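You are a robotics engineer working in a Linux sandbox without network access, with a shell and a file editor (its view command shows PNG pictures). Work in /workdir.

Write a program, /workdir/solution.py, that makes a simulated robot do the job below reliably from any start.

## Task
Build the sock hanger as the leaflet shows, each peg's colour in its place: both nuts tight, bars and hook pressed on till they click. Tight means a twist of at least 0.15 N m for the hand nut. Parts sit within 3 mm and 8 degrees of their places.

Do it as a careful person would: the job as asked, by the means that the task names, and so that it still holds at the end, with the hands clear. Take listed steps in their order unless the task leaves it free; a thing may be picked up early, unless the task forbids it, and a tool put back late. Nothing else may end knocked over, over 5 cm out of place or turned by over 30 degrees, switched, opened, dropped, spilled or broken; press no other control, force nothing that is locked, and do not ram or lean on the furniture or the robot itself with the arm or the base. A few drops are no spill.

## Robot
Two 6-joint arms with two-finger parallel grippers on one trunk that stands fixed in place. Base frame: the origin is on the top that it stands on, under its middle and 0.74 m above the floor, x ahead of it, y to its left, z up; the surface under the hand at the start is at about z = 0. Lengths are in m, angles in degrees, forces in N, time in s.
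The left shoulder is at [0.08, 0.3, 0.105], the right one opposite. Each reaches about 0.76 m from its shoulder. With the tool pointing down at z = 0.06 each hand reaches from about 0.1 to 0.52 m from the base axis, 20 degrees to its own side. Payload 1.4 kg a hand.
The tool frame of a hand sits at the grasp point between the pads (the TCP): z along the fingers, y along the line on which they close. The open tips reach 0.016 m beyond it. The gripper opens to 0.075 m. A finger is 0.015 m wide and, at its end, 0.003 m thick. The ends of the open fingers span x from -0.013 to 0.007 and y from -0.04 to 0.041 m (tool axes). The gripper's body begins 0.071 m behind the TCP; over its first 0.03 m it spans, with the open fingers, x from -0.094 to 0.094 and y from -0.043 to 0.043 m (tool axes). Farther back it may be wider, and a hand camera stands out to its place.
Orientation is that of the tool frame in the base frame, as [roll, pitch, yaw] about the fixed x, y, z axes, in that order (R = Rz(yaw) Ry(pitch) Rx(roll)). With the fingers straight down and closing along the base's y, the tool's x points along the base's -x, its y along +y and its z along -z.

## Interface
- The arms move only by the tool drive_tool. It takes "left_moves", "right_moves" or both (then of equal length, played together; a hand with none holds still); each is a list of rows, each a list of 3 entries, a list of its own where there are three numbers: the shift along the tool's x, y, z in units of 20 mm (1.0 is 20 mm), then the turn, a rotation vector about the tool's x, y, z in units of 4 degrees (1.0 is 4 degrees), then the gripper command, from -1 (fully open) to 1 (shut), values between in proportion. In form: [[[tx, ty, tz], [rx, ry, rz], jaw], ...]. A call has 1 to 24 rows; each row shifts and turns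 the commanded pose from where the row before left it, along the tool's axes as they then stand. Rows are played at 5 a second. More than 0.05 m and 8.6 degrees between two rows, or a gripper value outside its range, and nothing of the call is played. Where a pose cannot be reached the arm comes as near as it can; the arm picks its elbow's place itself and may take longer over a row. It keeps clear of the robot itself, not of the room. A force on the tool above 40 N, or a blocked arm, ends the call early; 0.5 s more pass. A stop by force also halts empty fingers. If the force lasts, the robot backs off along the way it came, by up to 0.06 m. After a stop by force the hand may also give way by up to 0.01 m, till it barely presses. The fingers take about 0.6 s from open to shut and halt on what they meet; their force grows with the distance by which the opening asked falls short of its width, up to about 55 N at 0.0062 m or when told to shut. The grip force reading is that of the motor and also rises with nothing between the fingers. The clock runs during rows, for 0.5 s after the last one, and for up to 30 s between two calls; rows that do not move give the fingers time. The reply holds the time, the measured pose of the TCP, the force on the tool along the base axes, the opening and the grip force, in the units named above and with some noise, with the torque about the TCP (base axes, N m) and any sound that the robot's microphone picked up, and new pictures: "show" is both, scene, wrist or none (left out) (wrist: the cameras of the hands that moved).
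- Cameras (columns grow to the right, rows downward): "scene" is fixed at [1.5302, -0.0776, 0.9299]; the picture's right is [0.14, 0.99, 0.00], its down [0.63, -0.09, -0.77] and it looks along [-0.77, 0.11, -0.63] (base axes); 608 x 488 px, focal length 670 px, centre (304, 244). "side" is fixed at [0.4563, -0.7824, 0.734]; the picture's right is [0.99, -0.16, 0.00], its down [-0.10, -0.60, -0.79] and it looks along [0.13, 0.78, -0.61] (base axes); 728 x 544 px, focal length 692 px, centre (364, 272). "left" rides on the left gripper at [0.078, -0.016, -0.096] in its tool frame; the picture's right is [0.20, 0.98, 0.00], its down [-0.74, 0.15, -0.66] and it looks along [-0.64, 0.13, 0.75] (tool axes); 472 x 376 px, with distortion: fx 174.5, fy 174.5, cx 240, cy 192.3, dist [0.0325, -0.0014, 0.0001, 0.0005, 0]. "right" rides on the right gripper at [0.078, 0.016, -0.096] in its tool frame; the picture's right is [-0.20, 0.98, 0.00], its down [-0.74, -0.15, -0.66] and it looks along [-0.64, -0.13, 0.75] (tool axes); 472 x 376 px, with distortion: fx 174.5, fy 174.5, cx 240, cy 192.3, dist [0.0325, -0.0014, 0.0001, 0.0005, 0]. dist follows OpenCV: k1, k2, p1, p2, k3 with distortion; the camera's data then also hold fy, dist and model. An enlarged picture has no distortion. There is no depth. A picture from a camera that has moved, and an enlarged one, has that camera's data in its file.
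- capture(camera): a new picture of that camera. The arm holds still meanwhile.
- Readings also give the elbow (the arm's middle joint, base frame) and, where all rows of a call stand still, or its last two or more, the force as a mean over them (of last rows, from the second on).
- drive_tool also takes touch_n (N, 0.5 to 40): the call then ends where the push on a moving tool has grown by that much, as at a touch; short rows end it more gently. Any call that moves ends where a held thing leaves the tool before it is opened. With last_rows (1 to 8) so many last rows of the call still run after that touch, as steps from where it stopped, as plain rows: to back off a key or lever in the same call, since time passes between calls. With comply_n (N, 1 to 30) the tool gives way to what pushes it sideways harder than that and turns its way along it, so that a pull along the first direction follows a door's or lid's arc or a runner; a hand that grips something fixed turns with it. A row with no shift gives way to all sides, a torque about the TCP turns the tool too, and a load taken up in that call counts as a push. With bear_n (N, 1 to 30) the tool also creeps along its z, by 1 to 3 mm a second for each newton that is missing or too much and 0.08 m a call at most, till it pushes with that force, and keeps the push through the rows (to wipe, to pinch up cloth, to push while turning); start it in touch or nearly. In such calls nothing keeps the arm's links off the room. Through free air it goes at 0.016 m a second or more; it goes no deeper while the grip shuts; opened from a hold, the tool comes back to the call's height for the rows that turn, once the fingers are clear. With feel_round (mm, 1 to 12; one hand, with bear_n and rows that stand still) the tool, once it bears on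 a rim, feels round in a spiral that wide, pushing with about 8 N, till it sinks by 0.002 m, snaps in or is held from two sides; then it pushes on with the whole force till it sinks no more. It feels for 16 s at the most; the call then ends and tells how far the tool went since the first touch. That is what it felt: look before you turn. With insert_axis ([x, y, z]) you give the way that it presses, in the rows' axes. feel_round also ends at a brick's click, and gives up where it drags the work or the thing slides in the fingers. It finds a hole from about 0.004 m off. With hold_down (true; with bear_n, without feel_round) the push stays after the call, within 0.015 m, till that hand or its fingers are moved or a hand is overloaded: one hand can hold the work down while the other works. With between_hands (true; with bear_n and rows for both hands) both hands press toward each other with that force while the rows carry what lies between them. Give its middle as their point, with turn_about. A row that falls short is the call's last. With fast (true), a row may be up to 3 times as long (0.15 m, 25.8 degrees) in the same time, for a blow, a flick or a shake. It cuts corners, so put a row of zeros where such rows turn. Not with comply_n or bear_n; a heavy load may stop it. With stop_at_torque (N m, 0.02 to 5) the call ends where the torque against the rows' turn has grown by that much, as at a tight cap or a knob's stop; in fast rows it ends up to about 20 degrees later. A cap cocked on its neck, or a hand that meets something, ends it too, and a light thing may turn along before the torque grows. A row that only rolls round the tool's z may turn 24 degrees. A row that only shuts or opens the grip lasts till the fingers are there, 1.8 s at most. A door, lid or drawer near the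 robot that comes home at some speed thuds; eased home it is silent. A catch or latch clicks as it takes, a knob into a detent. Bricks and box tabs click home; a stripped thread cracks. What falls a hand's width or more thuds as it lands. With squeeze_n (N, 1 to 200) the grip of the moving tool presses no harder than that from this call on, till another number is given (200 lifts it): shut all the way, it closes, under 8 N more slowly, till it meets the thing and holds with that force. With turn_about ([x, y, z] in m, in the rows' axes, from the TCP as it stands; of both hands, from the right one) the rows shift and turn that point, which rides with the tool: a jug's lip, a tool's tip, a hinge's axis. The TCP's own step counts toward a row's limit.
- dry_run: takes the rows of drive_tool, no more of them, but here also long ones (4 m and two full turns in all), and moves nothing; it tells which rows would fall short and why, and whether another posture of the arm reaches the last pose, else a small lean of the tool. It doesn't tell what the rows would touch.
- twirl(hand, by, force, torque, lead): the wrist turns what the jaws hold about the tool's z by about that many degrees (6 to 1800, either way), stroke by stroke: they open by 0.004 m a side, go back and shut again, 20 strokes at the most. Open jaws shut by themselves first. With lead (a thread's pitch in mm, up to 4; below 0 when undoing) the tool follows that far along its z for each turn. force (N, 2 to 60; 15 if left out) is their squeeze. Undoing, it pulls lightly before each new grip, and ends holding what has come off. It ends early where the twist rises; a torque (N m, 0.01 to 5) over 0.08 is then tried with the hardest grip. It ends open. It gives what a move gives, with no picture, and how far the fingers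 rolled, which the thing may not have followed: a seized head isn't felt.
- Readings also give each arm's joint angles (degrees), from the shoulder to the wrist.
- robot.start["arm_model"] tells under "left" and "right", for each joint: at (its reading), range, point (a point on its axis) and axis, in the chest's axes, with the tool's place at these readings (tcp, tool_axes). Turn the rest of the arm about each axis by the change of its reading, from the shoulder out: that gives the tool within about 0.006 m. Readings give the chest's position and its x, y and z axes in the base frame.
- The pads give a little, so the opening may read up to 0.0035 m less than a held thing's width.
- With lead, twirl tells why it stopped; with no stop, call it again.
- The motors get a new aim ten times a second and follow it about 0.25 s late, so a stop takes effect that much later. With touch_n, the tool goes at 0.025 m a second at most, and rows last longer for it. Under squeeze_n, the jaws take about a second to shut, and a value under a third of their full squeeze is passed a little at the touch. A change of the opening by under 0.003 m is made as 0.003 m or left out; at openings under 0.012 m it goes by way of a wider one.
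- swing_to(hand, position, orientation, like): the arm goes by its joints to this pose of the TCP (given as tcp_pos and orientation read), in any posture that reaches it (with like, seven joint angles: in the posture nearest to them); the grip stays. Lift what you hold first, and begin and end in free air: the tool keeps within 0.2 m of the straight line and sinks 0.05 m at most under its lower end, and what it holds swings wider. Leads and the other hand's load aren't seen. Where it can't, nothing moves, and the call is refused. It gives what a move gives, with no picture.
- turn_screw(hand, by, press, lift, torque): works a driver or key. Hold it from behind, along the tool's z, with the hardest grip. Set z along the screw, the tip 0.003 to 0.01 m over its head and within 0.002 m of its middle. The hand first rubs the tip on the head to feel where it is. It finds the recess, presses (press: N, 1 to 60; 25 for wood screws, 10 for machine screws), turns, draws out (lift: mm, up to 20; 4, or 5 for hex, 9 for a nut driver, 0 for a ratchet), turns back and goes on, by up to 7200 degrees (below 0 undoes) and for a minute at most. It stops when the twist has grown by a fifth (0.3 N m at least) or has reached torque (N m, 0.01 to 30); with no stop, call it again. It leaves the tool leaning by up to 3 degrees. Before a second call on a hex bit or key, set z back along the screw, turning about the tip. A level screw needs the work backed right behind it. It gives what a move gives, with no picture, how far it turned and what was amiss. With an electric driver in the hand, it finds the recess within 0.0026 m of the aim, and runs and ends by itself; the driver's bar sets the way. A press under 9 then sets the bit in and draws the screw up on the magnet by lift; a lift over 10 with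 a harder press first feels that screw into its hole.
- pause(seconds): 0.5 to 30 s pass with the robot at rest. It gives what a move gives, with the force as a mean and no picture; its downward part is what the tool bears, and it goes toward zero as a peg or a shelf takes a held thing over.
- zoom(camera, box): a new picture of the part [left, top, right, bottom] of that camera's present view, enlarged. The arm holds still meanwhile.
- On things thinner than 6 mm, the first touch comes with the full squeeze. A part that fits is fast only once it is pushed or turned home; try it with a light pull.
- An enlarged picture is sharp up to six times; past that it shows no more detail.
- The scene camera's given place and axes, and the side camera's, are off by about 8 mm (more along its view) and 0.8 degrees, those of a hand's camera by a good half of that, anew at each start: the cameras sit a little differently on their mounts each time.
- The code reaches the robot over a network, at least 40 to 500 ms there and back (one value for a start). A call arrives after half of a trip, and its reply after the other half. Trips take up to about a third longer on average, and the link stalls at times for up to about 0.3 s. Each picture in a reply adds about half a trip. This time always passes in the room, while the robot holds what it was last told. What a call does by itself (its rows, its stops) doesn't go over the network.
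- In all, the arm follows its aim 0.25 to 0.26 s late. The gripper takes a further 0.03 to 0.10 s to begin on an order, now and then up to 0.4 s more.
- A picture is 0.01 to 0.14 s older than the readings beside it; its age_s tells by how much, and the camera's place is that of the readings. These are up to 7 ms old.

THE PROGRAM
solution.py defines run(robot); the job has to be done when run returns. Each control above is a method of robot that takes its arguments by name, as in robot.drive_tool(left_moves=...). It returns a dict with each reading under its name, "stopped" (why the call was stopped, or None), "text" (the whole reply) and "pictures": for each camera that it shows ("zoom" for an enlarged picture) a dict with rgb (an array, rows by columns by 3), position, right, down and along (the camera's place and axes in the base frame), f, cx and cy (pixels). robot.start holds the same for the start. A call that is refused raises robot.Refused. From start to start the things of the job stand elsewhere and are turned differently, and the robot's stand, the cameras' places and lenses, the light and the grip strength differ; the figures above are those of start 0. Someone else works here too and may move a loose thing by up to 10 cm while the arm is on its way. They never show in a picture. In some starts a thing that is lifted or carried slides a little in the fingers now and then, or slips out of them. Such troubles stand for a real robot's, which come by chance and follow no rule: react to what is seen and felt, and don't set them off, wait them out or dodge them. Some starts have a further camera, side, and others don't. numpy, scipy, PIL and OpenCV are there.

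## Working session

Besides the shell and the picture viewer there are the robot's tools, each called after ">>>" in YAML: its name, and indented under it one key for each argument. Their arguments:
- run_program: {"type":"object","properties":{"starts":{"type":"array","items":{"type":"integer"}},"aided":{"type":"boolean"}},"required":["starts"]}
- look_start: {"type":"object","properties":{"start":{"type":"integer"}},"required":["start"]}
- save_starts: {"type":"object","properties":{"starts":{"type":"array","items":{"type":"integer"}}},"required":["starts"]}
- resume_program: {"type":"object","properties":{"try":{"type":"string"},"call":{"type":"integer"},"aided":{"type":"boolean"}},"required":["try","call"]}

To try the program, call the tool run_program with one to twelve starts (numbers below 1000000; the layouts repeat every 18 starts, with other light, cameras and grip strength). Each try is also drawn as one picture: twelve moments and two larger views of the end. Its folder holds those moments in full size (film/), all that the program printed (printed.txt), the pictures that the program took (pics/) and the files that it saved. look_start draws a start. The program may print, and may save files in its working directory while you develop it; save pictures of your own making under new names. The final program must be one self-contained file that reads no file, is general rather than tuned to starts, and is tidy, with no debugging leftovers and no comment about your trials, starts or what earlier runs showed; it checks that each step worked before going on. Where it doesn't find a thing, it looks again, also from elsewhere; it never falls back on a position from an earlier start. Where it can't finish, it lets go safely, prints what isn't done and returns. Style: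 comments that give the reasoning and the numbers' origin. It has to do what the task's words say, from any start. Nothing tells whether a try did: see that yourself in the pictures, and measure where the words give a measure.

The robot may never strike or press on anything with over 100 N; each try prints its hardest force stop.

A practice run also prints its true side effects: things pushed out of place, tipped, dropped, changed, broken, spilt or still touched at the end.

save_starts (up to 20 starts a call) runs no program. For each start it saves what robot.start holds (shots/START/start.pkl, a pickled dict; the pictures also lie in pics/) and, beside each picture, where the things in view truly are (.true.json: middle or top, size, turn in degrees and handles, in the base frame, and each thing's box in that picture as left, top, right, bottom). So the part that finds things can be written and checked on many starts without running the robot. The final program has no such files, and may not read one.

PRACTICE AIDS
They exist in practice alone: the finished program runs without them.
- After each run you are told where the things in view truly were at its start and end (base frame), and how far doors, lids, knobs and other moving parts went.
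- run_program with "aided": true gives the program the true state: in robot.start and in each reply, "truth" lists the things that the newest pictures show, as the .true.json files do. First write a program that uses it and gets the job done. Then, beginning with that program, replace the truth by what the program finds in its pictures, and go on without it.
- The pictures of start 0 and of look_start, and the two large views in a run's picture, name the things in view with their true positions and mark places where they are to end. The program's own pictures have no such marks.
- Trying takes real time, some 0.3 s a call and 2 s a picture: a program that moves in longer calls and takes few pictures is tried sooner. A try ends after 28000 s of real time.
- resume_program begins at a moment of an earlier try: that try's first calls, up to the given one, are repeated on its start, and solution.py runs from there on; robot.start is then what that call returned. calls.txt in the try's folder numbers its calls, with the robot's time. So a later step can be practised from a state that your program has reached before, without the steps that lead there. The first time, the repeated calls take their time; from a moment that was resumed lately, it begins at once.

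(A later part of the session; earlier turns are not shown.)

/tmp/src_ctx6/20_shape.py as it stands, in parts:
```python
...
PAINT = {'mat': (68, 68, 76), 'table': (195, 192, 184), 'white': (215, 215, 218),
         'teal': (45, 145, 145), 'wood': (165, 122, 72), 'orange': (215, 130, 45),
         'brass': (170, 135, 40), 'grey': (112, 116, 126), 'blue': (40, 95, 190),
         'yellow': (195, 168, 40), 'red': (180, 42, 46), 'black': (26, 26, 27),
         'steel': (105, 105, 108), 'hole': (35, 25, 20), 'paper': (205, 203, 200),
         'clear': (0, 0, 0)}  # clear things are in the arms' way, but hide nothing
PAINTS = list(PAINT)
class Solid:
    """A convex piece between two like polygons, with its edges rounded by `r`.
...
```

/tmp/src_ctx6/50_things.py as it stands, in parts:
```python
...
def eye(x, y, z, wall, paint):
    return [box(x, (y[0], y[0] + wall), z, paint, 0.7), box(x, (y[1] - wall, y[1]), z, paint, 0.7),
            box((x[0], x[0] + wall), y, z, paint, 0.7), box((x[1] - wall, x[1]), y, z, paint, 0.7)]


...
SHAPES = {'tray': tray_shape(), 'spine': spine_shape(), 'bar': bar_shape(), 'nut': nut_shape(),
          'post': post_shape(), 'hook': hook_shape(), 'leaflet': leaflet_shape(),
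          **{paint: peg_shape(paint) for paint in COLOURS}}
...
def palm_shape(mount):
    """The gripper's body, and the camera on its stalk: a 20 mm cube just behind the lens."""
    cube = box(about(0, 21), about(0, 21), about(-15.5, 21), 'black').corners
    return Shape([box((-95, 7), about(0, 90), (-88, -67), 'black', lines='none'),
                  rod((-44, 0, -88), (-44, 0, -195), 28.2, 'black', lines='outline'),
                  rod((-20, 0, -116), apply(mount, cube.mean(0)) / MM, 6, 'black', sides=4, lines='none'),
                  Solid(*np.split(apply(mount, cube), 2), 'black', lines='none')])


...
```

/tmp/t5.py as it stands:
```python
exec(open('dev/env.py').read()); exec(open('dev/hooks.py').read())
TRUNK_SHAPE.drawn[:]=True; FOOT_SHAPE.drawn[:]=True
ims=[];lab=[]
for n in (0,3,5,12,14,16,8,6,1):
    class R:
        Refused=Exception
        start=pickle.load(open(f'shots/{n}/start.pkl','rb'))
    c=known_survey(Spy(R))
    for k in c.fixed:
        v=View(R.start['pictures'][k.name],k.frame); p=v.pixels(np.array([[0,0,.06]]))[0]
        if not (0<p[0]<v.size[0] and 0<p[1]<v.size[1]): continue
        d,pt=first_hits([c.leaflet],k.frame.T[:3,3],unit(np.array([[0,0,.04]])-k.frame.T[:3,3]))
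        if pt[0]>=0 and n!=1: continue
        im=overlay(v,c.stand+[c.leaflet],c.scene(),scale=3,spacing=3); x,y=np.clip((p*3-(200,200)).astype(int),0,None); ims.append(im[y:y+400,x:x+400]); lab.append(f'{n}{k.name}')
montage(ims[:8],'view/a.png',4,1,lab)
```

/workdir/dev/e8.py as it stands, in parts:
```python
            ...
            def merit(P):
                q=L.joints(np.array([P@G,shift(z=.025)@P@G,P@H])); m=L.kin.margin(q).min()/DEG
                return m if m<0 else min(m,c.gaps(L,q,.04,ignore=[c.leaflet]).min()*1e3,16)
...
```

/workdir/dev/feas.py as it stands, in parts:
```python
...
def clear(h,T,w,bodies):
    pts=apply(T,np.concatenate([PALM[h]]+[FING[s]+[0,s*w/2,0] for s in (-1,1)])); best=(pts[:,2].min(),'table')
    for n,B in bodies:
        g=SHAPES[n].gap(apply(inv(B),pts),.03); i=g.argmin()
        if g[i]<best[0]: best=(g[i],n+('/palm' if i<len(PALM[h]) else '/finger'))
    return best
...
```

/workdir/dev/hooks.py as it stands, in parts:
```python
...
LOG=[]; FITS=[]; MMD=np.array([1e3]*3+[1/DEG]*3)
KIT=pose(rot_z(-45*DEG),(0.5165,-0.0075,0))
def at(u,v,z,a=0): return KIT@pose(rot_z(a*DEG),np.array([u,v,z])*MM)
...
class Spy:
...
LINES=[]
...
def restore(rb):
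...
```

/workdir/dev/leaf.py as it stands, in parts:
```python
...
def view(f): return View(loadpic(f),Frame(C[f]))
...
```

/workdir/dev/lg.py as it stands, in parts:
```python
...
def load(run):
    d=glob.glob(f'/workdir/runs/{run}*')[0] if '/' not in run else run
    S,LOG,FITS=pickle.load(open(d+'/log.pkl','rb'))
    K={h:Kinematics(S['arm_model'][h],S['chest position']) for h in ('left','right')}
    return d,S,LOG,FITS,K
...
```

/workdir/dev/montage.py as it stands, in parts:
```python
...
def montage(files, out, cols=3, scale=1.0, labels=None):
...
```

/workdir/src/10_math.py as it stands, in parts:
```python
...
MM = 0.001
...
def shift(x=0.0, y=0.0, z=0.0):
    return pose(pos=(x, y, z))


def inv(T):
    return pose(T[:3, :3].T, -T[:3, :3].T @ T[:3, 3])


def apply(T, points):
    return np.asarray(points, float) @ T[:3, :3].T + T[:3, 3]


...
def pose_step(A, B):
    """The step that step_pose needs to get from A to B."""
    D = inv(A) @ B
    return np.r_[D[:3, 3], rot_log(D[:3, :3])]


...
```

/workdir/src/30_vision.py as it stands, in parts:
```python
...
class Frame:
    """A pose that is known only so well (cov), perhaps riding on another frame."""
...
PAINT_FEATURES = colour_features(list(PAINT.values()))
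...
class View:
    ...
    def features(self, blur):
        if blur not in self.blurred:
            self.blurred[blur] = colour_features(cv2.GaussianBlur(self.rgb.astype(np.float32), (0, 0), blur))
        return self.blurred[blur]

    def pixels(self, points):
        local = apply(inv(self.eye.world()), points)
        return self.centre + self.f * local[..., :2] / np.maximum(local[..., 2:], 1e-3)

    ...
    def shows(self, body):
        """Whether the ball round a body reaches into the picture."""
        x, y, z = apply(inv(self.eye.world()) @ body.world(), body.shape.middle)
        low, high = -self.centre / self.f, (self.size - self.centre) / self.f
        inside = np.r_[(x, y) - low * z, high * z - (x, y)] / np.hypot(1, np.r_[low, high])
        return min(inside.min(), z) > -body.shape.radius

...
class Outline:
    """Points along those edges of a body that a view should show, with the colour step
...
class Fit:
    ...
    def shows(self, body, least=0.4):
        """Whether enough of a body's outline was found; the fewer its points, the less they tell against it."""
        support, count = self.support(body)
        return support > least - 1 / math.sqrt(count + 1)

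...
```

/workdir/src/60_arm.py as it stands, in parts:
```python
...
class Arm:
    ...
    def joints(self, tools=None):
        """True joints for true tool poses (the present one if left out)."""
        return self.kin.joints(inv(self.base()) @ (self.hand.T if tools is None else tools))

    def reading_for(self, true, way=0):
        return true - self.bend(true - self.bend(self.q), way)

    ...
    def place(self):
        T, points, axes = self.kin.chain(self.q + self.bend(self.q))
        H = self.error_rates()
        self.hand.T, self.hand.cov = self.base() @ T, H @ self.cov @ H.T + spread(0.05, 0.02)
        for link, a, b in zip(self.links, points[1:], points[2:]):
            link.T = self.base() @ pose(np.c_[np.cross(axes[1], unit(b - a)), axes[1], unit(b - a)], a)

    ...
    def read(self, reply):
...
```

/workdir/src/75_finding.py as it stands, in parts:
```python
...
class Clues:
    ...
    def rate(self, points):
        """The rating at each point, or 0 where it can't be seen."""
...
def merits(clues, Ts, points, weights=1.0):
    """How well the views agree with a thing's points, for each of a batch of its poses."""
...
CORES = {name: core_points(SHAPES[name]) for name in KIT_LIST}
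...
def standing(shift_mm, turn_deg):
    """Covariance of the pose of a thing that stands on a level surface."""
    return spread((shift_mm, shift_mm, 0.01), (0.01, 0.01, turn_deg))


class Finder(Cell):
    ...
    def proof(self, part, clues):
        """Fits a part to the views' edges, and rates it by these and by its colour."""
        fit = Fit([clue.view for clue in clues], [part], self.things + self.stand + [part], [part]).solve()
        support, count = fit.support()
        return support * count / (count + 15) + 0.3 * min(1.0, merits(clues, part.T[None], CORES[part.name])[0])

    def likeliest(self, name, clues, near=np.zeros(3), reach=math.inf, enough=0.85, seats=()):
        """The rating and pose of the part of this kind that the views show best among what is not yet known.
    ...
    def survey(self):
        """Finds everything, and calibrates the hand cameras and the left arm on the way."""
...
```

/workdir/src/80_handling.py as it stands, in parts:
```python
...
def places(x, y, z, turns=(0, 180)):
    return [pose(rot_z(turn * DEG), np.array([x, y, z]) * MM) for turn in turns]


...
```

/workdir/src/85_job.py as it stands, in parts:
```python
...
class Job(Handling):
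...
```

```bash
cd /workdir && cat dev/off.py dev/lg.py dev/env.py dev/t5.py dev/sv.py dev/build.sh dev/montage.py; ls runs/037_start1/pics | head -40; for s in 0 1 2 3 5 6 9 11 14 17; do echo "== $s"; grep -E "locate (post|hook)|pin|\] tray \[" runs/037_start$s/trace.txt | cut -c1-200; done
```

```text
import sys,os,pickle,zlib,io
os.chdir('/workdir')
src=open('solution.py').read(); exec(compile(src,'solution.py','exec'))
class R0:
    class Refused(Exception): pass
    start=pickle.load(open('/workdir/shots/2/start.pkl','rb'))
rb=Spy(R0())
def cp(f):
    global CHECKPOINT
    CHECKPOINT=base64.b64encode(open(f,'rb').read()); return restore(rb)
def put(a,q,w=None):
    q=a.joints(q) if np.ndim(q)==2 else q
    a.q=a.reading_for(q); a.q=a.reading_for(q); a.place()
    if w is not None:
        a.width=w
        for f,s in zip(a.fingers,(-1,1)): f.T=shift(y=s*w/2)
exec(open('/workdir/dev/sim.py').read())
def load(run):
    d=glob.glob(f'/workdir/runs/{run}*')[0] if '/' not in run else run
    S,LOG,FITS=pickle.load(open(d+'/log.pkl','rb'))
    K={h:Kinematics(S['arm_model'][h],S['chest position']) for h in ('left','right')}
    return d,S,LOG,FITS,K
def rd(r,h): return pose(Rotation.from_euler('xyz',r[h+'_orientation'],degrees=True).as_matrix(),r[h+'_tcp_pos'])
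def picfiles(d,LOG):
    """call number -> zoom file"""
    fs=sorted(glob.glob(d+'/pics/*_zoom.png'),key=lambda f:int(os.path.basename(f).split('_')[0])); ns=[e[0] for e in LOG if e[1]=='zoom']
    return dict(zip(ns,fs[len(fs)-len(ns):]))
ALL=dict(SHAPES,trunk=TRUNK_SHAPE,foot=FOOT_SHAPE)
def fitscene(F):
    out=[];nf=nl=0
    for name,T,shown,free in F['bodies']:
        if name=='finger': sh=FINGER_SHAPES[(-1,1)[nf%2]]; nf+=1
        elif name=='link': sh=LINK_SHAPES[nl%3]; nl+=1
        elif name=='palm': sh=palm_shape(pose(pos=(.078,0,-.096)))
        else: sh=ALL[name]
        b=Frame(T,None,None,sh,name); b.shown=shown; out.append(b)
    return out
def fitviews(d,LOG,F):
    pf=picfiles(d,LOG); return [View(loadpic(pf[call]),Frame(E)) for call,pic,E in F['views'] if call in pf]
def showfit(d,LOG,F,scale=1,only=None):
    S=fitscene(F); return [overlay(v,[b for b in S if (b.shown if only is None else b.name in only)],S,scale,5) for v in fitviews(d,LOG,F)]
def moves(LOG,K,h,lo=0,hi=1e9):
    prev=None
    for n,name,kw,r,note in LOG:
        if name=='zoom' or h+'_tcp_pos' not in r: continue
        T=rd(r,h); q=K[h].joints(T)
        if lo<=n<=hi and (kw.get('hand')==h or h+'_moves' in kw):
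            s=f"{n} {name[:5]} q{q/DEG} kit{(inv(KIT)@T)[:3,3]*1e3}"
            if name=='swing_to':
                a=K[h].from_reading(kw['like']); s+=f" aim-prev{(a-prev)/DEG if prev is not None else ''} aim-q{(a-q)/DEG}"
            print(s,r[h+'_wrist_force'])
        prev=q
import sys,os,json,glob,pickle,time,itertools
SRC=sorted(glob.glob('/workdir/src/*.py'))
for _f in SRC: exec(compile(open(_f).read(),_f,'exec'))
np.set_printoptions(precision=2,suppress=True,linewidth=190)
sys.path.insert(0,'/workdir/dev')
from montage import montage
KIT=pose(rot_z(-45*DEG),(0.5165,-0.0075,0))
def at(u,v,z,a=0): return KIT@pose(rot_z(a*DEG),np.array([u,v,z])*MM)
def loadpic(f):
    j=json.load(open(f[:-4]+'.json')); j['rgb']=cv2.imread(f)[:,:,::-1].copy()
    if 'dist' in j:
        K=np.array([[j['f'],0,j['cx']-.5],[0,j['fy'],j['cy']-.5],[0,0,1]]); j['rgb']=cv2.undistort(j['rgb'],K,np.array(j['dist']))
    return j
def overlay(view,bodies,scene,scale=1,spacing=3):
    im=cv2.resize(view.rgb[:,:,::-1].copy(),None,fx=scale,fy=scale,interpolation=cv2.INTER_CUBIC)
    scene=[b for b in scene if view.shows(b)]
    for b in bodies:
        if not view.shows(b): continue
        o=Outline(view,b,scene,spacing/scale)
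        for (u,v),pl in zip(o.start,o.plain):
            im[min(int((v+.5)*scale),im.shape[0]-1),min(int((u+.5)*scale),im.shape[1]-1)]=(0,255,0) if pl else (255,0,255)
            if scale<=1: im[min(int((v+.5)*scale)+1,im.shape[0]-1),min(int((u+.5)*scale),im.shape[1]-1)]=(0,255,0) if pl else (255,0,255)
    return im
MMD=np.array([1e3]*3+[1/DEG]*3)
exec(open('/workdir/dev/sv.py').read())
def say(*a): pass
_ap=apart
def apart(places,merit,d,most):
    r=_ap(places,merit,d,most)
    if most==6: print('   seeds',[(tuple((apply(inv(KIT),places[i])*1e3).round().astype(int).tolist()),round(float(merit[i]),1)) for i in r])
    return r
for arg in sys.argv[1:]:
    side,n,name=arg.split(','); side=int(side); n=int(n)
    c,V=survey_data(n); true=[t for t in c.things if t.name==name]; c.things=[t for t in c.things if t.name not in (name,'hook')]; clues=[]
    for v in V:
        if v['tag'] in('foot','page') or (v['cam']=='side' and not side) or v['tag'].startswith('all'): continue
        w=stage(c,v); w.shades=[Frame(b.world(),shape=b.shape) for a in c.arms for b in a.bodies()]; clues.append(Clues(w,c.things+c.stand))
    for k in clues: k.seek(PART_PAINTS[name])
    print(arg)
    ims=[]
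    for t in true:
        p=Frame(t.world(),standing(2.5,5),None,t.shape,name); print('  true merit',[round(float(merits([k],p.T[None],CORES[name])[0]),2) for k in clues],'proof',round(c.proof(p,clues),2))
    for k in clues:
        P=k.view.pixels(apply(true[0].world(),true[0].shape.middle))
        if np.all(P>0) and np.all(P<k.view.size):
            r=cv2.resize(((k.rating+1)*127).astype(np.uint8),tuple(k.view.size),interpolation=cv2.INTER_NEAREST)
            for im in (k.view.rgb[:,:,::-1],np.dstack([r]*3)): ims.append(cv2.getRectSubPix(np.ascontiguousarray(im),(200,170),tuple(map(float,P))))
    cv2.imwrite(f'/tmp/d_{arg}.png',np.hstack(ims))
    Ts=c.guesses(name,clues,np.zeros(3),9); m=merits(clues,Ts,CORES[name])
    for i in np.argsort(-m)[:4]: print('   ',round(m[i],2),pose_step(KIT,Ts[i])*MMD)
montage([f'/tmp/d_{a}.png' for a in sys.argv[1:]],'/workdir/view/m39.png',1)
"""Offline access to the survey views of run 036."""
exec(open('/workdir/dev/sim.py').read())
STARTS=[1,4,6,8,9,10,11,12,13,15,16,17]
def survey_data(n):
    c=cell(n); V,L=pickle.load(open(f'/workdir/runs/036_start{n}/views.pkl','rb')); c.leaflet.T=L; return c,V
def stage(c,v):
    for a,(q,e,w,m) in zip(c.arms,v['arms']):
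        a.q=q; a.errors=e.copy(); a.place(); a.width=w; a.camera.frame.T=m
        for f,s in zip(a.fingers,(-1,1)): f.T=shift(y=s*w/2)
    return View(v['pic'],Frame(v['eye']))
#!/bin/bash
# build.sh [experiment.py [checkpoint.pkl]]
cd /workdir
if [ -n "$1" ]; then cat src/*.py dev/hooks.py "$1" > solution.py; else cat src/*.py > solution.py; fi
if [ -n "$2" ]; then echo "CHECKPOINT='$(base64 -w0 $2)'" >> solution.py; fi
import sys, cv2, numpy as np
def montage(files, out, cols=3, scale=1.0, labels=None):
    ims=[cv2.imread(f) if isinstance(f,str) else f for f in files]
    h=max(i.shape[0] for i in ims); w=max(i.shape[1] for i in ims)
    rows=(len(ims)+cols-1)//cols
    M=np.zeros((rows*h,cols*w,3),np.uint8)
    for k,i in enumerate(ims):
        i=i.copy()
        lab = labels[k] if labels else (files[k].split('/')[-1] if isinstance(files[k],str) else str(k))
        cv2.putText(i,lab,(4,14),cv2.FONT_HERSHEY_SIMPLEX,0.5,(0,255,255),1,cv2.LINE_AA)
        M[(k//cols)*h:(k//cols)*h+i.shape[0],(k%cols)*w:(k%cols)*w+i.shape[1]]=i
    if scale!=1: M=cv2.resize(M,None,fx=scale,fy=scale,interpolation=cv2.INTER_AREA if scale<1 else cv2.INTER_CUBIC)
    cv2.imwrite(out,M)
if __name__=='__main__':
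    montage(sys.argv[4:],sys.argv[1],int(sys.argv[2]),float(sys.argv[3]))
000_left.json
000_left.png
000_right.json
000_right.png
000_scene.json
000_scene.png
000_side.json
000_side.png
001_zoom.json
001_zoom.png
002_zoom.json
002_zoom.png
003_zoom.json
003_zoom.png
004_zoom.json
004_zoom.png
005_zoom.json
005_zoom.png
006_zoom.json
006_zoom.png
015_zoom.json
015_zoom.png
017_zoom.json
017_zoom.png
021_zoom.json
021_zoom.png
023_zoom.json
023_zoom.png
024_zoom.json
024_zoom.png
025_zoom.json
025_zoom.png
026_zoom.json
026_zoom.png
027_zoom.json
027_zoom.png
031_zoom.json
031_zoom.png
032_zoom.json
032_zoom.png
== 0
[6 0s] pin 0.5754716981132075 106
[24 19s] fit 27 0.98/510 spine:0.2,0.2(0.98/510) cpu0.1
[24 19s] locate spine 1.4 [ 0.  0. 88.  0.  0.  0.]
[30 29s] locate post 1.02 [-335.16   55.4     8.03    0.01   -0.    -90.77]
[30 29s] locate hook 0.99 [-334.89  -85.09    8.04    0.     -0.01   -0.01]
[31 29s] tray [-1.8  -0.48  0.   -0.    0.01 -0.15] ('blue', 'yellow', 'red')
== 1
[6 0s] pin 0.5921052631578947 152
[24 23s] fit 27 0.98/526 spine:0.1,0.5(0.98/526) cpu0.0
[24 23s] locate spine 1.41 [-0.  0. 88.  0.  0.  0.]
[30 35s] locate post 0.63 [-335.16   81.24   19.09  -69.5    68.94  -68.94]
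[30 35s] locate hook 1.06 [-334.81  -84.95    7.99   -0.      0.      0.53]
[33 62s] locate post 0.66 [-334.98   81.56    7.99   -0.      0.    -89.63]
[39 80s] locate post 0.77 [247.23 -39.91  34.02   0.     0.    90.62]
[40 80s] tray [ 1.53 -1.84 -0.    0.   -0.   -0.31] ('blue', 'yellow', 'red')
== 2
[6 0s] pin 0.5116279069767442 172
[24 21s] fit 27 0.99/433 spine:0.2,0.3(0.99/433) cpu0.0
[24 21s] locate spine 1.41 [ 0.  0. 88.  0.  0.  0.]
[30 31s] locate post 0.68 [262.63 -83.66  33.98  -0.    -0.     0.01]
[30 31s] locate hook 1.05 [-334.79  -85.29    8.02    0.01   -0.   -179.39]
[33 58s] locate post 0.6 [-486.33 -139.54    0.03    0.     -0.    -93.56]
[39 76s] locate post 0.74 [439.   209.21   7.48  86.74   5.74   0.52]
[40 76s] tray [  1.89 -10.43  -0.     0.     0.    -1.14] ('blue', 'yellow', 'red')
== 3
[6 0s] pin 0.583732057416268 209
[24 20s] fit 27 1.00/448 spine:0.1,0.4(1.00/448) cpu0.0
[24 20s] locate spine 1.41 [ 0.  0. 88.  0.  0.  0.]
[30 29s] locate post 1.12 [-334.96   55.62    8.04   -0.     -0.     89.94]
[30 29s] locate hook 0.89 [-335.11  -85.11    8.04    0.     -0.01    0.72]
[31 29s] tray [ 0.1  -3.67  0.   -0.    0.01 -0.5 ] ('blue', 'yellow', 'red')
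== 5
[6 0s] pin 0.5337423312883436 163
[24 19s] fit 27 0.98/464 spine:0.3,0.3(0.98/464) cpu0.0
[24 19s] locate spine 1.4 [ 0.  0. 88.  0.  0.  0.]
[30 28s] locate post 1.1 [-335.2    55.13    8.01    0.      0.    -89.87]
[30 28s] locate hook 1.24 [-335.09  -85.15    8.01    0.     -0.      0.29]
[31 28s] tray [ 2.58 -8.95 -0.   -0.    0.   -1.05] ('blue', 'yellow', 'red')
== 6
[6 0s] pin 0.580110497237569 181
[24 22s] fit 27 0.99/471 spine:0.5,0.2(0.99/471) cpu0.0
[24 22s] locate spine 1.41 [ 0.  0. 88.  0.  0.  0.]
[30 32s] locate post 0.59 [-462.38 -153.78    0.03    0.     -0.     46.38]
[30 32s] locate hook 0.94 [-334.8   -85.17    8.02    0.     -0.      0.68]
[33 59s] locate post 0.72 [ 250.68  -79.67   33.98    0.      0.   -179.97]
[39 77s] locate post 0.67 [251.03 -75.61  33.98   0.    -0.     8.69]
[40 77s] tray [ 1.73 -1.97 -0.   -0.    0.   -0.29] ('blue', 'yellow', 'red')
== 9
[6 0s] pin 0.42613636363636365 176
[24 28s] fit 27 1.00/414 spine:0.3,0.3(1.00/414) cpu0.1
[24 28s] locate spine 1.42 [-0.  0. 88.  0.  0.  0.]
[30 43s] locate post 1.01 [-335.07   55.54    8.     -0.     -0.     89.63]
[30 43s] locate hook 1.17 [-335.16  -85.1     8.      0.     -0.     -0.12]
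[31 43s] tray [-22.79 -11.45  -0.    -0.     0.     0.06] ('blue', 'yellow', 'red')
== 11
[6 0s] pin 0.519774011299435 177
[24 21s] fit 27 0.99/469 spine:0.2,0.2(0.99/469) cpu0.1
[24 21s] locate spine 1.41 [ 0.  0. 88.  0.  0.  0.]
[30 32s] locate post 1.11 [-335.04   55.33    8.02    0.     -0.    -89.85]
[30 32s] locate hook 1.09 [-335.09  -85.03    8.02    0.     -0.      0.42]
[31 32s] tray [ 2.56 -7.39 -0.   -0.    0.   -0.82] ('blue', 'yellow', 'red')
== 14
[6 0s] pin 0.5789473684210527 95
[24 20s] fit 27 0.97/502 spine:0.6,0.2(0.97/502) cpu0.1
[24 20s] locate spine 1.39 [ 0.  0. 88.  0.  0.  0.]
[30 30s] locate post 0.63 [-482.22  -74.61   59.52  -31.    177.31    0.  ]
[30 30s] locate hook 1.11 [-335.14  -85.19    8.01    0.     -0.     -1.31]
[33 63s] locate post 0.64 [-482.54  -74.7    59.52  -30.48  177.4     0.  ]
[39 84s] locate post 0.63 [-482.24  -74.62   59.52  -30.94  177.32    0.  ]
[45 108s] locate post 0.61 [-502.77  -81.76   54.24 -129.21   -5.31 -121.2 ]
[46 108s] tray [ 0.13 -5.62 -0.   -0.    0.   -0.67] ('blue', 'yellow', 'red')
== 17
[6 0s] pin 0.6650485436893204 206
[24 21s] fit 27 0.99/417 spine:0.3,0.2(0.99/417) cpu0.1
[24 21s] locate spine 1.41 [ 0. -0. 88.  0.  0.  0.]
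[30 32s] locate post 0.67 [ -26.58 -223.12   37.76    0.01   -0.   -133.04]
[30 32s] locate hook 1.04 [-335.34  -85.25    8.04    0.     -0.01   -0.27]
[33 59s] locate post 0.65 [  52.07 -194.12   50.99   89.7    -8.68   -8.67]
[39 79s] locate post 0.66 [ 293.32  -11.77   33.94    0.01   -0.   -158.41]
[40 79s] tray [ 2.4  -3.7  -0.   -0.    0.01 -0.58] ('blue', 'yellow', 'red')
```

```bash
cd /workdir && cat > dev/replay.py <<'EOF'
"""Replays a logged run offline: calls get the logged replies, whatever their arguments."""
import sys,os,glob,json,pickle
os.chdir('/workdir')
exec(compile(''.join(open(f).read() for f in sorted(glob.glob('src/*.py'))+['dev/hooks.py']),'/tmp/all.py','exec'))
open('/tmp/all.py','w').write(''.join(open(f).read() for f in sorted(glob.glob('src/*.py'))+['dev/hooks.py']))
sys.path.insert(0,'/workdir/dev')
from montage import montage
class End(BaseException): pass
def rgb(f): return cv2.imread(f)[:,:,::-1].copy()
class Replay:
    class Refused(Exception): pass
    def __init__(s,d,upto=10**9):
        s.d=d=d if '/' in d else 'runs/'+d; S,s.log,s.fits=pickle.load(open(d+'/log.pkl','rb')); s.i=0; s.upto=upto
        S['pictures']={os.path.basename(f)[4:-4]:dict(json.load(open(f[:-4]+'.json')),rgb=rgb(f)) for f in glob.glob(d+'/pics/000_*.png')}
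        s.start=S
        fs=sorted(glob.glob(d+'/pics/*_zoom.png'),key=lambda f:int(os.path.basename(f).split('_')[0])); ns=[e[0] for e in s.log if e[1]=='zoom']
        s.files=dict(zip(ns,fs[len(fs)-len(ns):]))
    def seek(s,n): s.i=[e[0] for e in s.log].index(n+1)
    def __getattr__(s,name):
        if name.startswith('__'): raise AttributeError(name)
        def g(**kw):
            if s.i>=len(s.log) or s.log[s.i][0]>s.upto: raise End('end of log')
            n,nm,k,r,note=s.log[s.i]
            if nm!=name or k.get('camera')!=kw.get('camera'): raise End(f'diverged at {n}: logged {nm} {k.get("camera")}, asked {name} {kw.get("camera")}')
            s.i+=1; r=dict(r)
            if nm=='zoom': r['pictures']={'zoom':dict(r['pictures']['zoom'],rgb=rgb(s.files[n]))}
            return r
        return g
def replay(d,cpname=None,upto=10**9):
    global CHECKPOINT
    LINES.clear(); LOG.clear(); FITS.clear()
    r=Replay(d,upto); rb=Spy(r)
    if cpname:
        CHECKPOINT=base64.b64encode(open(cpname if '/' in cpname else f'{r.d}/cp_{cpname}.pkl','rb').read()); c=restore(rb)
        if rb.n<r.log[-1][0]: r.seek(rb.n)
    else: c=Job(rb); rb.cell=c
    return c
def checkpoint(c,name): pass
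def overlay(view,bodies,scene,scale=1,spacing=3):
    im=cv2.resize(view.rgb[:,:,::-1].copy(),None,fx=scale,fy=scale,interpolation=cv2.INTER_CUBIC)
    scene=[b for b in scene if view.shows(b)]
    for b in bodies:
        if not view.shows(b): continue
        o=Outline(view,b,scene,spacing/scale)
        for (u,v),pl in zip(o.start,o.plain):
            im[min(int((v+.5)*scale),im.shape[0]-1),min(int((u+.5)*scale),im.shape[1]-1)]=(0,255,0) if pl else (255,0,255)
    return im
def put(a,q,w=None):
    q=a.joints(q) if np.ndim(q)==2 else q
    a.q=a.reading_for(q); a.q=a.reading_for(q); a.place()
    if w is not None:
        a.width=w
        for f,s in zip(a.fingers,(-1,1)): f.T=shift(y=s*w/2)
EOF
cat > dev/t6.py <<'EOF'
exec(open('/workdir/dev/replay.py').read())
_l=Finder.likeliest
class Got(BaseException): pass
def lk(self,name,clues,**k):
    if name=='post': raise Got(clues)
    return _l(self,name,clues,**k)
Finder.likeliest=lk
rows=[]
for n in map(int,sys.argv[1:]):
    c=replay(f'037_start{n}')
    try: c.survey()
    except Got as g: clues=g.args[0]
    for k in clues: k.seek('grey')
    p=Frame(c.tray.T@inv(KIT)@at(-335.2,55.3,8,90),standing(2.5,5),None,SHAPES['post'],'post')
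    print(n,'true merit',[round(float(merits([k],p.T[None],CORES['post'])[0]),2) for k in clues],'proof',round(c.proof(p,clues),2))
    ims=[]
    for k in clues:
        P=k.view.pixels(apply(p.T,p.shape.middle))
        if np.all(P>0) and np.all(P<k.view.size):
            r=cv2.resize(((k.rating+1)*127).astype(np.uint8),tuple(k.view.size),interpolation=cv2.INTER_NEAREST)
            for im in (k.view.rgb[:,:,::-1],np.dstack([r]*3)): ims.append(cv2.getRectSubPix(np.ascontiguousarray(im),(220,200),tuple(map(float,P))))
    rows.append(np.hstack(ims))
montage(rows,'/workdir/view/m40.png',1,labels=sys.argv[1:])
EOF
time python3 dev/t6.py 1 2 6 14 17 0
```

```text
1 true merit [0.06, 0.0, 0.24, 0.0, 0.16, 0.0] proof 0.91
2 true merit [0.05, 0.0, 0.01, 0.0, 0.35, 0.0] proof 0.93
6 true merit [-0.01, 0.0, 0.02, 0.0, 0.22, 0.0] proof 0.9
14 true merit [0.03, 0.0, 0.0, 0.0, 0.0, 0.0] proof 0.46
17 true merit [0.02, 0.0, 0.02, 0.0, -0.12, 0.0] proof 0.74
0 true merit [0.02, 0.0, 0.04, 0.0, 0.27, 0.0] proof 0.87
real	1m49.476s
user	2m28.753s
sys	0m0.613s
```

View /workdir/view/m40.png

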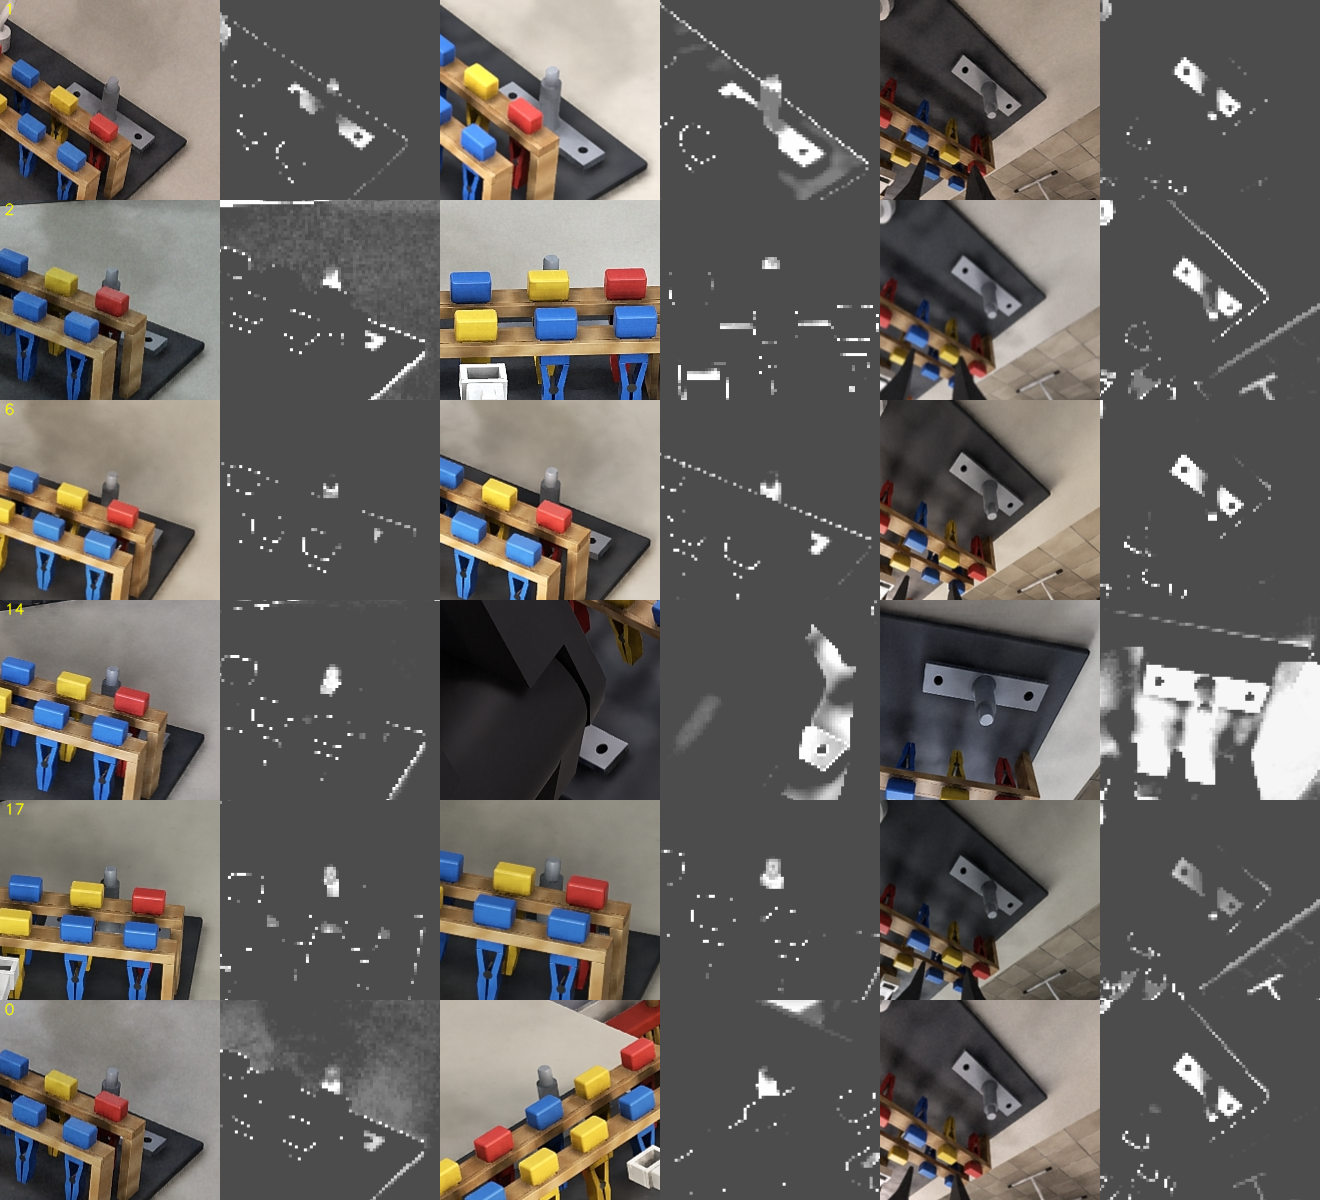

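```bash
cd /workdir && cat > dev/t7.py <<'EOF'
exec(open('/workdir/dev/replay.py').read())
import time
_l=Finder.likeliest
class Got(BaseException): pass
def lk(self,name,clues,**k):
    if name in('bar',): raise Got(clues)
    return _l(self,name,clues,**k)
Finder.likeliest=lk
rows=[]
for n in map(int,sys.argv[1:]):
    c=replay(f'037_start{n}')
    try: c.survey()
    except Got as g: clues=g.args[0]
    for k in clues[-2:]:
        P=np.array(list(PAINT.values())+[(255,0,255)],np.uint8)[k.paint][:,:,::-1]
        rows+=[k.view.rgb[:,:,::-1].copy(),cv2.resize(P,tuple(k.view.size),interpolation=cv2.INTER_NEAREST)]
        print(n,k.view.f,pose_step(KIT,k.view.eye.T)[:3]*1e3)
montage(rows,'/workdir/view/m41.png',4,0.7)
EOF
time python3 dev/t7.py 14 17
```

```text
14 270.4 [-415.95    4.1   259.67]
14 391.5 [-233.43  105.57  203.11]
17 192.2 [-416.24  -48.02  252.62]
17 306.6 [-171.73 -187.2   200.04]
real	0m11.378s
user	0m16.839s
sys	0m0.279s
```

View /workdir/view/m41.png

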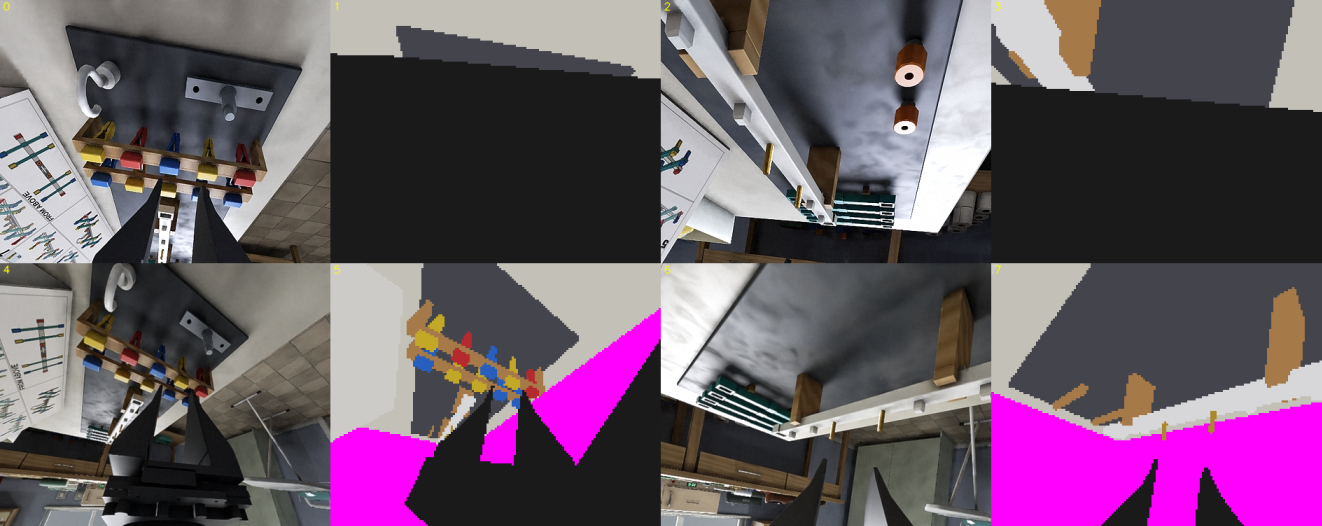

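```bash
cd /workdir && python3 - <<'EOF'
import re
p='src/50_things.py'; s=open(p).read()
s=s.replace("6, 'black', sides=4, lines='none'),\n                  Solid(*np.split(apply(mount, cube), 2), 'black', lines='none')])","6, 'clear', sides=4, lines='none'),\n                  Solid(*np.split(apply(mount, cube), 2), 'clear', lines='none')])")
open(p,'w').write(s)
EOF
grep -n "clear" src/50_things.py
cat > dev/t8.py <<'EOF'
exec(open('/workdir/dev/replay.py').read())
_l=Finder.likeliest
class Got(BaseException): pass
def lk(self,name,clues,**k):
    if name=='post': raise Got(clues)
    return _l(self,name,clues,**k)
Finder.likeliest=lk
for n in map(int,sys.argv[1:]):
    c=replay(f'037_start{n}')
    try: c.survey()
    except Got as g: clues=g.args[0]
    except End as e: print(n,e); continue
    c.robot=None
    for a in c.arms: a.robot=None
    for k in clues: k.view.blurred={}
    pickle.dump((c,clues),open(f'/tmp/post_{n}.pkl','wb'))
EOF
export OMP_NUM_THREADS=1 OPENBLAS_NUM_THREADS=1; time (python3 dev/t8.py 0 1 2 3 5 & python3 dev/t8.py 6 9 11 14 17; wait)
```

```text
116:                  rod((-20, 0, -116), apply(mount, cube.mean(0)) / MM, 6, 'clear', sides=4, lines='none'),
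117:                  Solid(*np.split(apply(mount, cube), 2), 'clear', lines='none')])
130:                    box(about(0, 76), about(0, 204), (-105, -35), 'clear', lines='none')])
real	1m20.235s
user	2m37.242s
sys	0m0.853s
```

```bash
cd /workdir && cat > dev/t9.py <<'EOF'
exec(open('/workdir/dev/replay.py').read())
def say(*a): pass
_ap=apart
V='-v' in sys.argv
def apart(places,merit,d,most):
    r=_ap(places,merit,d,most)
    if most in(6,8,10) and V: print('   seeds',[(tuple((apply(inv(c.tray.T),places[i])*1e3).round().astype(int).tolist()),round(float(merit[i]),1)) for i in r])
    return r
for n in [int(a) for a in sys.argv[1:] if a.isdigit()]:
    c,clues=pickle.load(open(f'/tmp/post_{n}.pkl','rb')); t=time.time()
    r,T=c.likeliest('post',clues)
    p=Frame(c.tray.T@inv(KIT)@at(-335.2,55.3,8,90),standing(2.5,5),None,SHAPES['post'],'post')
    m=[round(float(merits([k],p.T[None],CORES['post'])[0]),2) for k in clues]
    false=max([e[0] for e in c.debug if np.linalg.norm(e[1][:3,3]-p.T[:3,3])>.005]+[0])
    print(n,round(r,2),pose_step(c.tray.T,T)*MMD,'true merit',m,'proof',round(c.proof(p,clues),2),'best false',round(false,2),round(time.time()-t))
EOF
export OMP_NUM_THREADS=1 OPENBLAS_NUM_THREADS=1; time (python3 dev/t9.py -v 1 2 14 > /tmp/a & python3 dev/t9.py -v 6 17 > /tmp/b; wait); cat /tmp/a /tmp/b
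```

```text
   seeds [((-335, 81, 14), 2.7), ((-335, 27, 24), 2.1), ((-311, 99, 44), 1.7), ((241, -87, 44), 1.6), ((217, -69, 70), 1.4), ((217, -39, 70), 1.3)]
   seeds [((235, -87, 64), 1.7), ((-335, 99, 14), 1.5), ((193, -87, 64), 1.2), ((289, -15, 44), 1.2), ((211, -21, 54), 1.2), ((277, -81, 44), 1.2)]Traceback (most recent call last):
  File "/workdir/dev/t9.py", line 11, in <module>
    r,T=c.likeliest('post',clues)
        ~~~~~~~~~~~^^^^^^^^^^^^^^
  File "/tmp/all.py", line 1493, in likeliest
    level.append((self.proof(part, clues) + 0.06 + 0.06 * upright, part.T))
                  ~~~~~~~~~~^^^^^^^^^^^^^
  File "/tmp/all.py", line 1468, in proof
    fit = Fit([clue.view for clue in clues], [part], self.things + self.stand + [part], [part]).solve()
  File "/tmp/all.py", line 2299, in _fs
    FITS.append(dict(n=Spy.me.n,views=[(v.call,v.pic,v.eye.world()) for v in self.views],bodies=[(b.name,b.world(),b in self.bodies,b in self.free) for b in self.scene],
                       ^^^^^^^^
AttributeError: 'NoneType' object has no attribute 'n'
Traceback (most recent call last):
  File "/workdir/dev/t9.py", line 11, in <module>
    r,T=c.likeliest('post',clues)
        ~~~~~~~~~~~^^^^^^^^^^^^^^
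  File "/tmp/all.py", line 1493, in likeliest
    level.append((self.proof(part, clues) + 0.06 + 0.06 * upright, part.T))
                  ~~~~~~~~~~^^^^^^^^^^^^^
  File "/tmp/all.py", line 1468, in proof
    fit = Fit([clue.view for clue in clues], [part], self.things + self.stand + [part], [part]).solve()
  File "/tmp/all.py", line 2299, in _fs
    FITS.append(dict(n=Spy.me.n,views=[(v.call,v.pic,v.eye.world()) for v in self.views],bodies=[(b.name,b.world(),b in self.bodies,b in self.free) for b in self.scene],
                       ^^^^^^^^
AttributeError: 'NoneType' object has no attribute 'n'

real	0m2.367s
user	0m4.515s
sys	0m0.176s
```

```bash
cd /workdir && sed -i 's/^def say(\*a): pass/def say(*a): pass\nFit.solve=_solve/' dev/t9.py && export OMP_NUM_THREADS=1 OPENBLAS_NUM_THREADS=1; time (python3 dev/t9.py -v 1 2 14 > /tmp/a & python3 dev/t9.py -v 6 17 > /tmp/b; wait); cat /tmp/a /tmp/b
```

```text
   seeds [((-335, 81, 14), 2.7), ((-335, 27, 24), 2.1), ((-311, 99, 44), 1.7), ((241, -87, 44), 1.6), ((217, -69, 70), 1.4), ((217, -39, 70), 1.3)]
   seeds [((-335, 81, 14), 2.7), ((-335, 27, 24), 2.1), ((-311, 99, 44), 1.7), ((241, -87, 44), 1.6), ((217, -69, 70), 1.4), ((217, -39, 70), 1.3)]
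   seeds [((-473, -165, 26), 1.6), ((-443, -141, 56), 1.5), ((-443, -135, 26), 1.4), ((-113, -255, 146), 1.4), ((-491, -183, 6), 1.3), ((-419, -117, 56), 1.2)]
   seeds [((-473, -165, 26), 1.6), ((-443, -141, 56), 1.5), ((-443, -135, 26), 1.4), ((-113, -255, 146), 1.4), ((-491, -183, 6), 1.3), ((-419, -117, 56), 1.2)]
1 0.63 [-335.11   81.22   19.09  -69.55   68.87  -68.87] true merit [0.06, 0.0, 0.24, 0.0, 0.16, 0.0] proof 0.92 best false 0.63 8
   seeds [((169, -87, 64), 1.7), ((259, -93, 40), 1.7), ((-335, 99, 14), 1.6), ((283, -81, 54), 1.5), ((235, -81, 54), 1.4), ((229, -33, 60), 1.4)]
   seeds [((169, -87, 64), 1.7), ((259, -93, 40), 1.7), ((-335, 99, 14), 1.6), ((283, -81, 54), 1.5), ((235, -81, 54), 1.4), ((229, -33, 60), 1.4)]
   seeds [((67, -189, 64), 2.2), ((37, -177, 66), 2.0), ((-473, -171, 16), 2.0), ((-431, -141, 36), 2.0), ((-461, -141, 6), 2.0), ((-497, -135, 6), 2.0)]
   seeds [((67, -189, 64), 2.2), ((37, -177, 66), 2.0), ((-473, -171, 16), 2.0), ((-431, -141, 36), 2.0), ((-461, -141, 6), 2.0), ((-497, -135, 6), 2.0)]
2 0.68 [262.63 -83.66  33.98  -0.    -0.     0.01] true merit [0.05, 0.0, 0.01, 0.0, 0.35, 0.0] proof 0.93 best false 0.68 8
   seeds [((139, -27, 24), 1.7), ((-341, -93, 34), 1.7), ((103, -33, 44), 1.7), ((193, -117, 14), 1.4), ((283, 3, 54), 1.4), ((223, 87, 54), 1.4)]
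   seeds [((139, -27, 24), 1.7), ((-341, -93, 34), 1.7), ((103, -33, 44), 1.7), ((193, -117, 14), 1.4), ((283, 3, 54), 1.4), ((223, 87, 54), 1.4)]
   seeds [((43, -183, 65), 1.8), ((97, -207, 117), 1.3), ((-155, -243, 107), 1.2), ((73, -189, 54), 1.2), ((7, -189, 44), 1.2), ((-113, -219, 85), 1.2)]
   seeds [((43, -183, 65), 1.8), ((97, -207, 117), 1.3), ((-155, -243, 107), 1.2), ((73, -189, 54), 1.2), ((7, -189, 44), 1.2), ((-113, -219, 85), 1.2)]
14 0.55 [  13.13 -199.68   37.82   -3.63   -1.77   -5.17] true merit [0.03, 0.0, 0.0, 0.0, 0.1, 0.0] proof 0.74 best false 0.55 8
   seeds [((235, -87, 64), 1.7), ((-335, 99, 14), 1.5), ((193, -87, 64), 1.2), ((289, -15, 44), 1.2), ((211, -21, 54), 1.2), ((277, -81, 44), 1.2)]
   seeds [((235, -87, 64), 1.7), ((-335, 99, 14), 1.5), ((193, -87, 64), 1.2), ((289, -15, 44), 1.2), ((211, -21, 54), 1.2), ((277, -81, 44), 1.2)]
   seeds [((-443, -153, 36), 1.6), ((-413, -129, 56), 1.6), ((-467, -165, 16), 1.5), ((-491, -183, 6), 1.4), ((-419, -99, 56), 1.4), ((-437, -117, 36), 1.4)]
   seeds [((-443, -153, 36), 1.6), ((-413, -129, 56), 1.6), ((-467, -165, 16), 1.5), ((-491, -183, 6), 1.4), ((-419, -99, 56), 1.4), ((-437, -117, 36), 1.4)]
6 0.58 [-461.83 -154.54    0.03    0.     -0.     43.42] true merit [-0.01, 0.0, 0.02, 0.0, 0.21, 0.0] proof 0.9 best false 0.58 8
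   seeds [((-329, 57, 64), 1.3), ((-335, -87, 14), 1.3), ((121, -27, 24), 1.3), ((349, -81, 34), 1.3), ((259, -51, 24), 1.2), ((301, -9, 40), 1.2)]
   seeds [((-329, 57, 64), 1.3), ((-335, -87, 14), 1.3), ((121, -27, 24), 1.3), ((349, -81, 34), 1.3), ((259, -51, 24), 1.2), ((301, -9, 40), 1.2)]
   seeds [((43, -201, 50), 2.1), ((1, -189, 36), 1.5), ((-473, -123, 56), 1.2), ((-167, -183, 44), 1.2), ((67, -207, 67), 1.2), ((-389, -99, 56), 1.1)]
   seeds [((43, -201, 50), 2.1), ((1, -189, 36), 1.5), ((-473, -123, 56), 1.2), ((-167, -183, 44), 1.2), ((67, -207, 67), 1.2), ((-389, -99, 56), 1.1)]
17 0.67 [ -26.58 -223.12   37.76    0.01   -0.   -133.04] true merit [0.02, 0.0, 0.02, 0.0, -0.12, 0.0] proof 0.74 best false 0.67 8
real	0m25.139s
user	0m41.876s
sys	0m0.288s
```

```bash
cd /workdir && cat > dev/t10.py <<'EOF'
exec(open('/workdir/dev/replay.py').read())
print('grey',PAINT_FEATURES[PAINTS.index('grey')],'mat',PAINT_FEATURES[0],'table',PAINT_FEATURES[1],'white',PAINT_FEATURES[2])
for n in (0,1,2,3,5,6,9,11,14,17):
    c,clues=pickle.load(open(f'/tmp/post_{n}.pkl','rb'))
    T=c.tray.T@inv(KIT)@at(-335.2,55.3,8,90)
    for i,k in enumerate(clues):
        k.rating=np.ones(k.depth.shape,np.float32)
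        def f(P):
            P=apply(T,np.array(P)*MM); ok=k.rate(P)>0
            if not ok.any(): return None
            px=k.view.pixels(P[ok]).round().astype(int); return np.median(k.view.features(1.0)[px[:,1],px[:,0]],0)
        a=f([(x,y,7) for x in(-46,-28,-22,22,28,46) for y in(-6,0,6)]); b=f([(x,y,0) for x in(-62,-30,30,62) for y in(-20,20)]); col=f([(0,0,z) for z in(25,30,35,40)])
        if a is not None: print(n,i,'plate',a,'mat',b,'col',col,'p85',np.percentile(k.features[...,0],85).round(2))
EOF
python3 dev/t10.py
```

```text
grey [ 2.99 -0.08 -0.02] mat [ 2.77 -0.07 -0.04] table [3.21 0.04 0.01] white [ 3.27 -0.01 -0.01]
0 0 plate [ 3.   -0.1  -0.02] mat [ 2.61 -0.09 -0.03] col [ 2.74 -0.06 -0.02] p85 3.14
0 4 plate [ 3.09 -0.02 -0.02] mat [ 2.72 -0.02 -0.03] col [ 2.76 -0.05 -0.03] p85 3.2
1 0 plate [ 3.   -0.   -0.03] mat [ 2.61  0.01 -0.03] col [ 2.8   0.01 -0.02] p85 3.17
1 2 plate [ 3.19 -0.05 -0.02] mat [ 2.78 -0.05 -0.02] col [ 2.97 -0.05 -0.02] p85 3.31
1 4 plate [ 3.06  0.03 -0.02] mat [ 2.66  0.02 -0.02] col [ 2.77  0.   -0.02] p85 3.13
2 0 plate [ 3.05 -0.1   0.  ] mat [ 2.67 -0.11 -0.01] col None p85 3.14
2 2 plate [ 3.    0.09 -0.01] mat [ 2.77  0.03 -0.  ] col None p85 3.24
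2 4 plate [ 3.12 -0.04 -0.02] mat [ 2.73 -0.05 -0.02] col [ 2.79 -0.07 -0.02] p85 3.19
3 2 plate [ 3.02  0.06 -0.01] mat [ 2.71 -0.06 -0.02] col [ 2.8  -0.05 -0.01] p85 3.22
3 4 plate [ 3.14 -0.09 -0.  ] mat [ 2.74 -0.1  -0.01] col [ 2.84 -0.11  0.  ] p85 3.2
5 0 plate [3.07 0.17 0.  ] mat [ 2.69 -0.03 -0.01] col [ 2.84 -0.03  0.01] p85 3.27
5 2 plate [ 2.95 -0.09  0.  ] mat [ 2.55 -0.1  -0.  ] col [ 2.76 -0.08  0.01] p85 3.16
5 4 plate [ 3.13 -0.02  0.  ] mat [ 2.73 -0.02 -0.  ] col [ 2.81 -0.05  0.01] p85 3.24
6 0 plate [ 2.99  0.06 -0.01] mat [ 2.65  0.02 -0.01] col [ 2.71  0.03 -0.01] p85 3.22
6 2 plate [ 3.05 -0.03 -0.01] mat [ 2.64 -0.01 -0.02] col [ 2.77  0.01 -0.02] p85 3.26
6 4 plate [ 3.04  0.01 -0.01] mat [ 2.68  0.02 -0.02] col [ 2.75 -0.   -0.01] p85 3.2
9 0 plate [ 3.03 -0.01 -0.01] mat [ 2.66 -0.07 -0.01] col [ 2.75 -0.03  0.  ] p85 3.2
9 4 plate [ 3.04 -0.03  0.  ] mat [ 2.66 -0.05 -0.  ] col [ 2.72 -0.05  0.01] p85 3.12
11 0 plate [ 3.07 -0.   -0.  ] mat [ 2.68 -0.08 -0.01] col [ 2.84 -0.08 -0.01] p85 3.23
11 2 plate [ 3.1  -0.07 -0.01] mat [ 2.73 -0.07 -0.01] col None p85 3.2
11 4 plate [ 3.12 -0.05 -0.01] mat [ 2.72 -0.06 -0.01] col [ 2.78 -0.08 -0.01] p85 3.18
14 0 plate [ 2.73  0.13 -0.03] mat [ 2.57 -0.11 -0.04] col [ 2.72 -0.09 -0.03] p85 3.19
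14 4 plate [ 2.99 -0.1  -0.03] mat [ 2.66 -0.11 -0.03] col [ 2.63 -0.15 -0.03] p85 3.21
17 0 plate [ 2.9  -0.04 -0.01] mat [ 2.54 -0.03 -0.  ] col [ 2.67 -0.05 -0.  ] p85 3.17
17 4 plate [ 2.93 -0.05 -0.  ] mat [ 2.56 -0.06 -0.01] col [ 2.62 -0.08 -0.  ] p85 3.1
```

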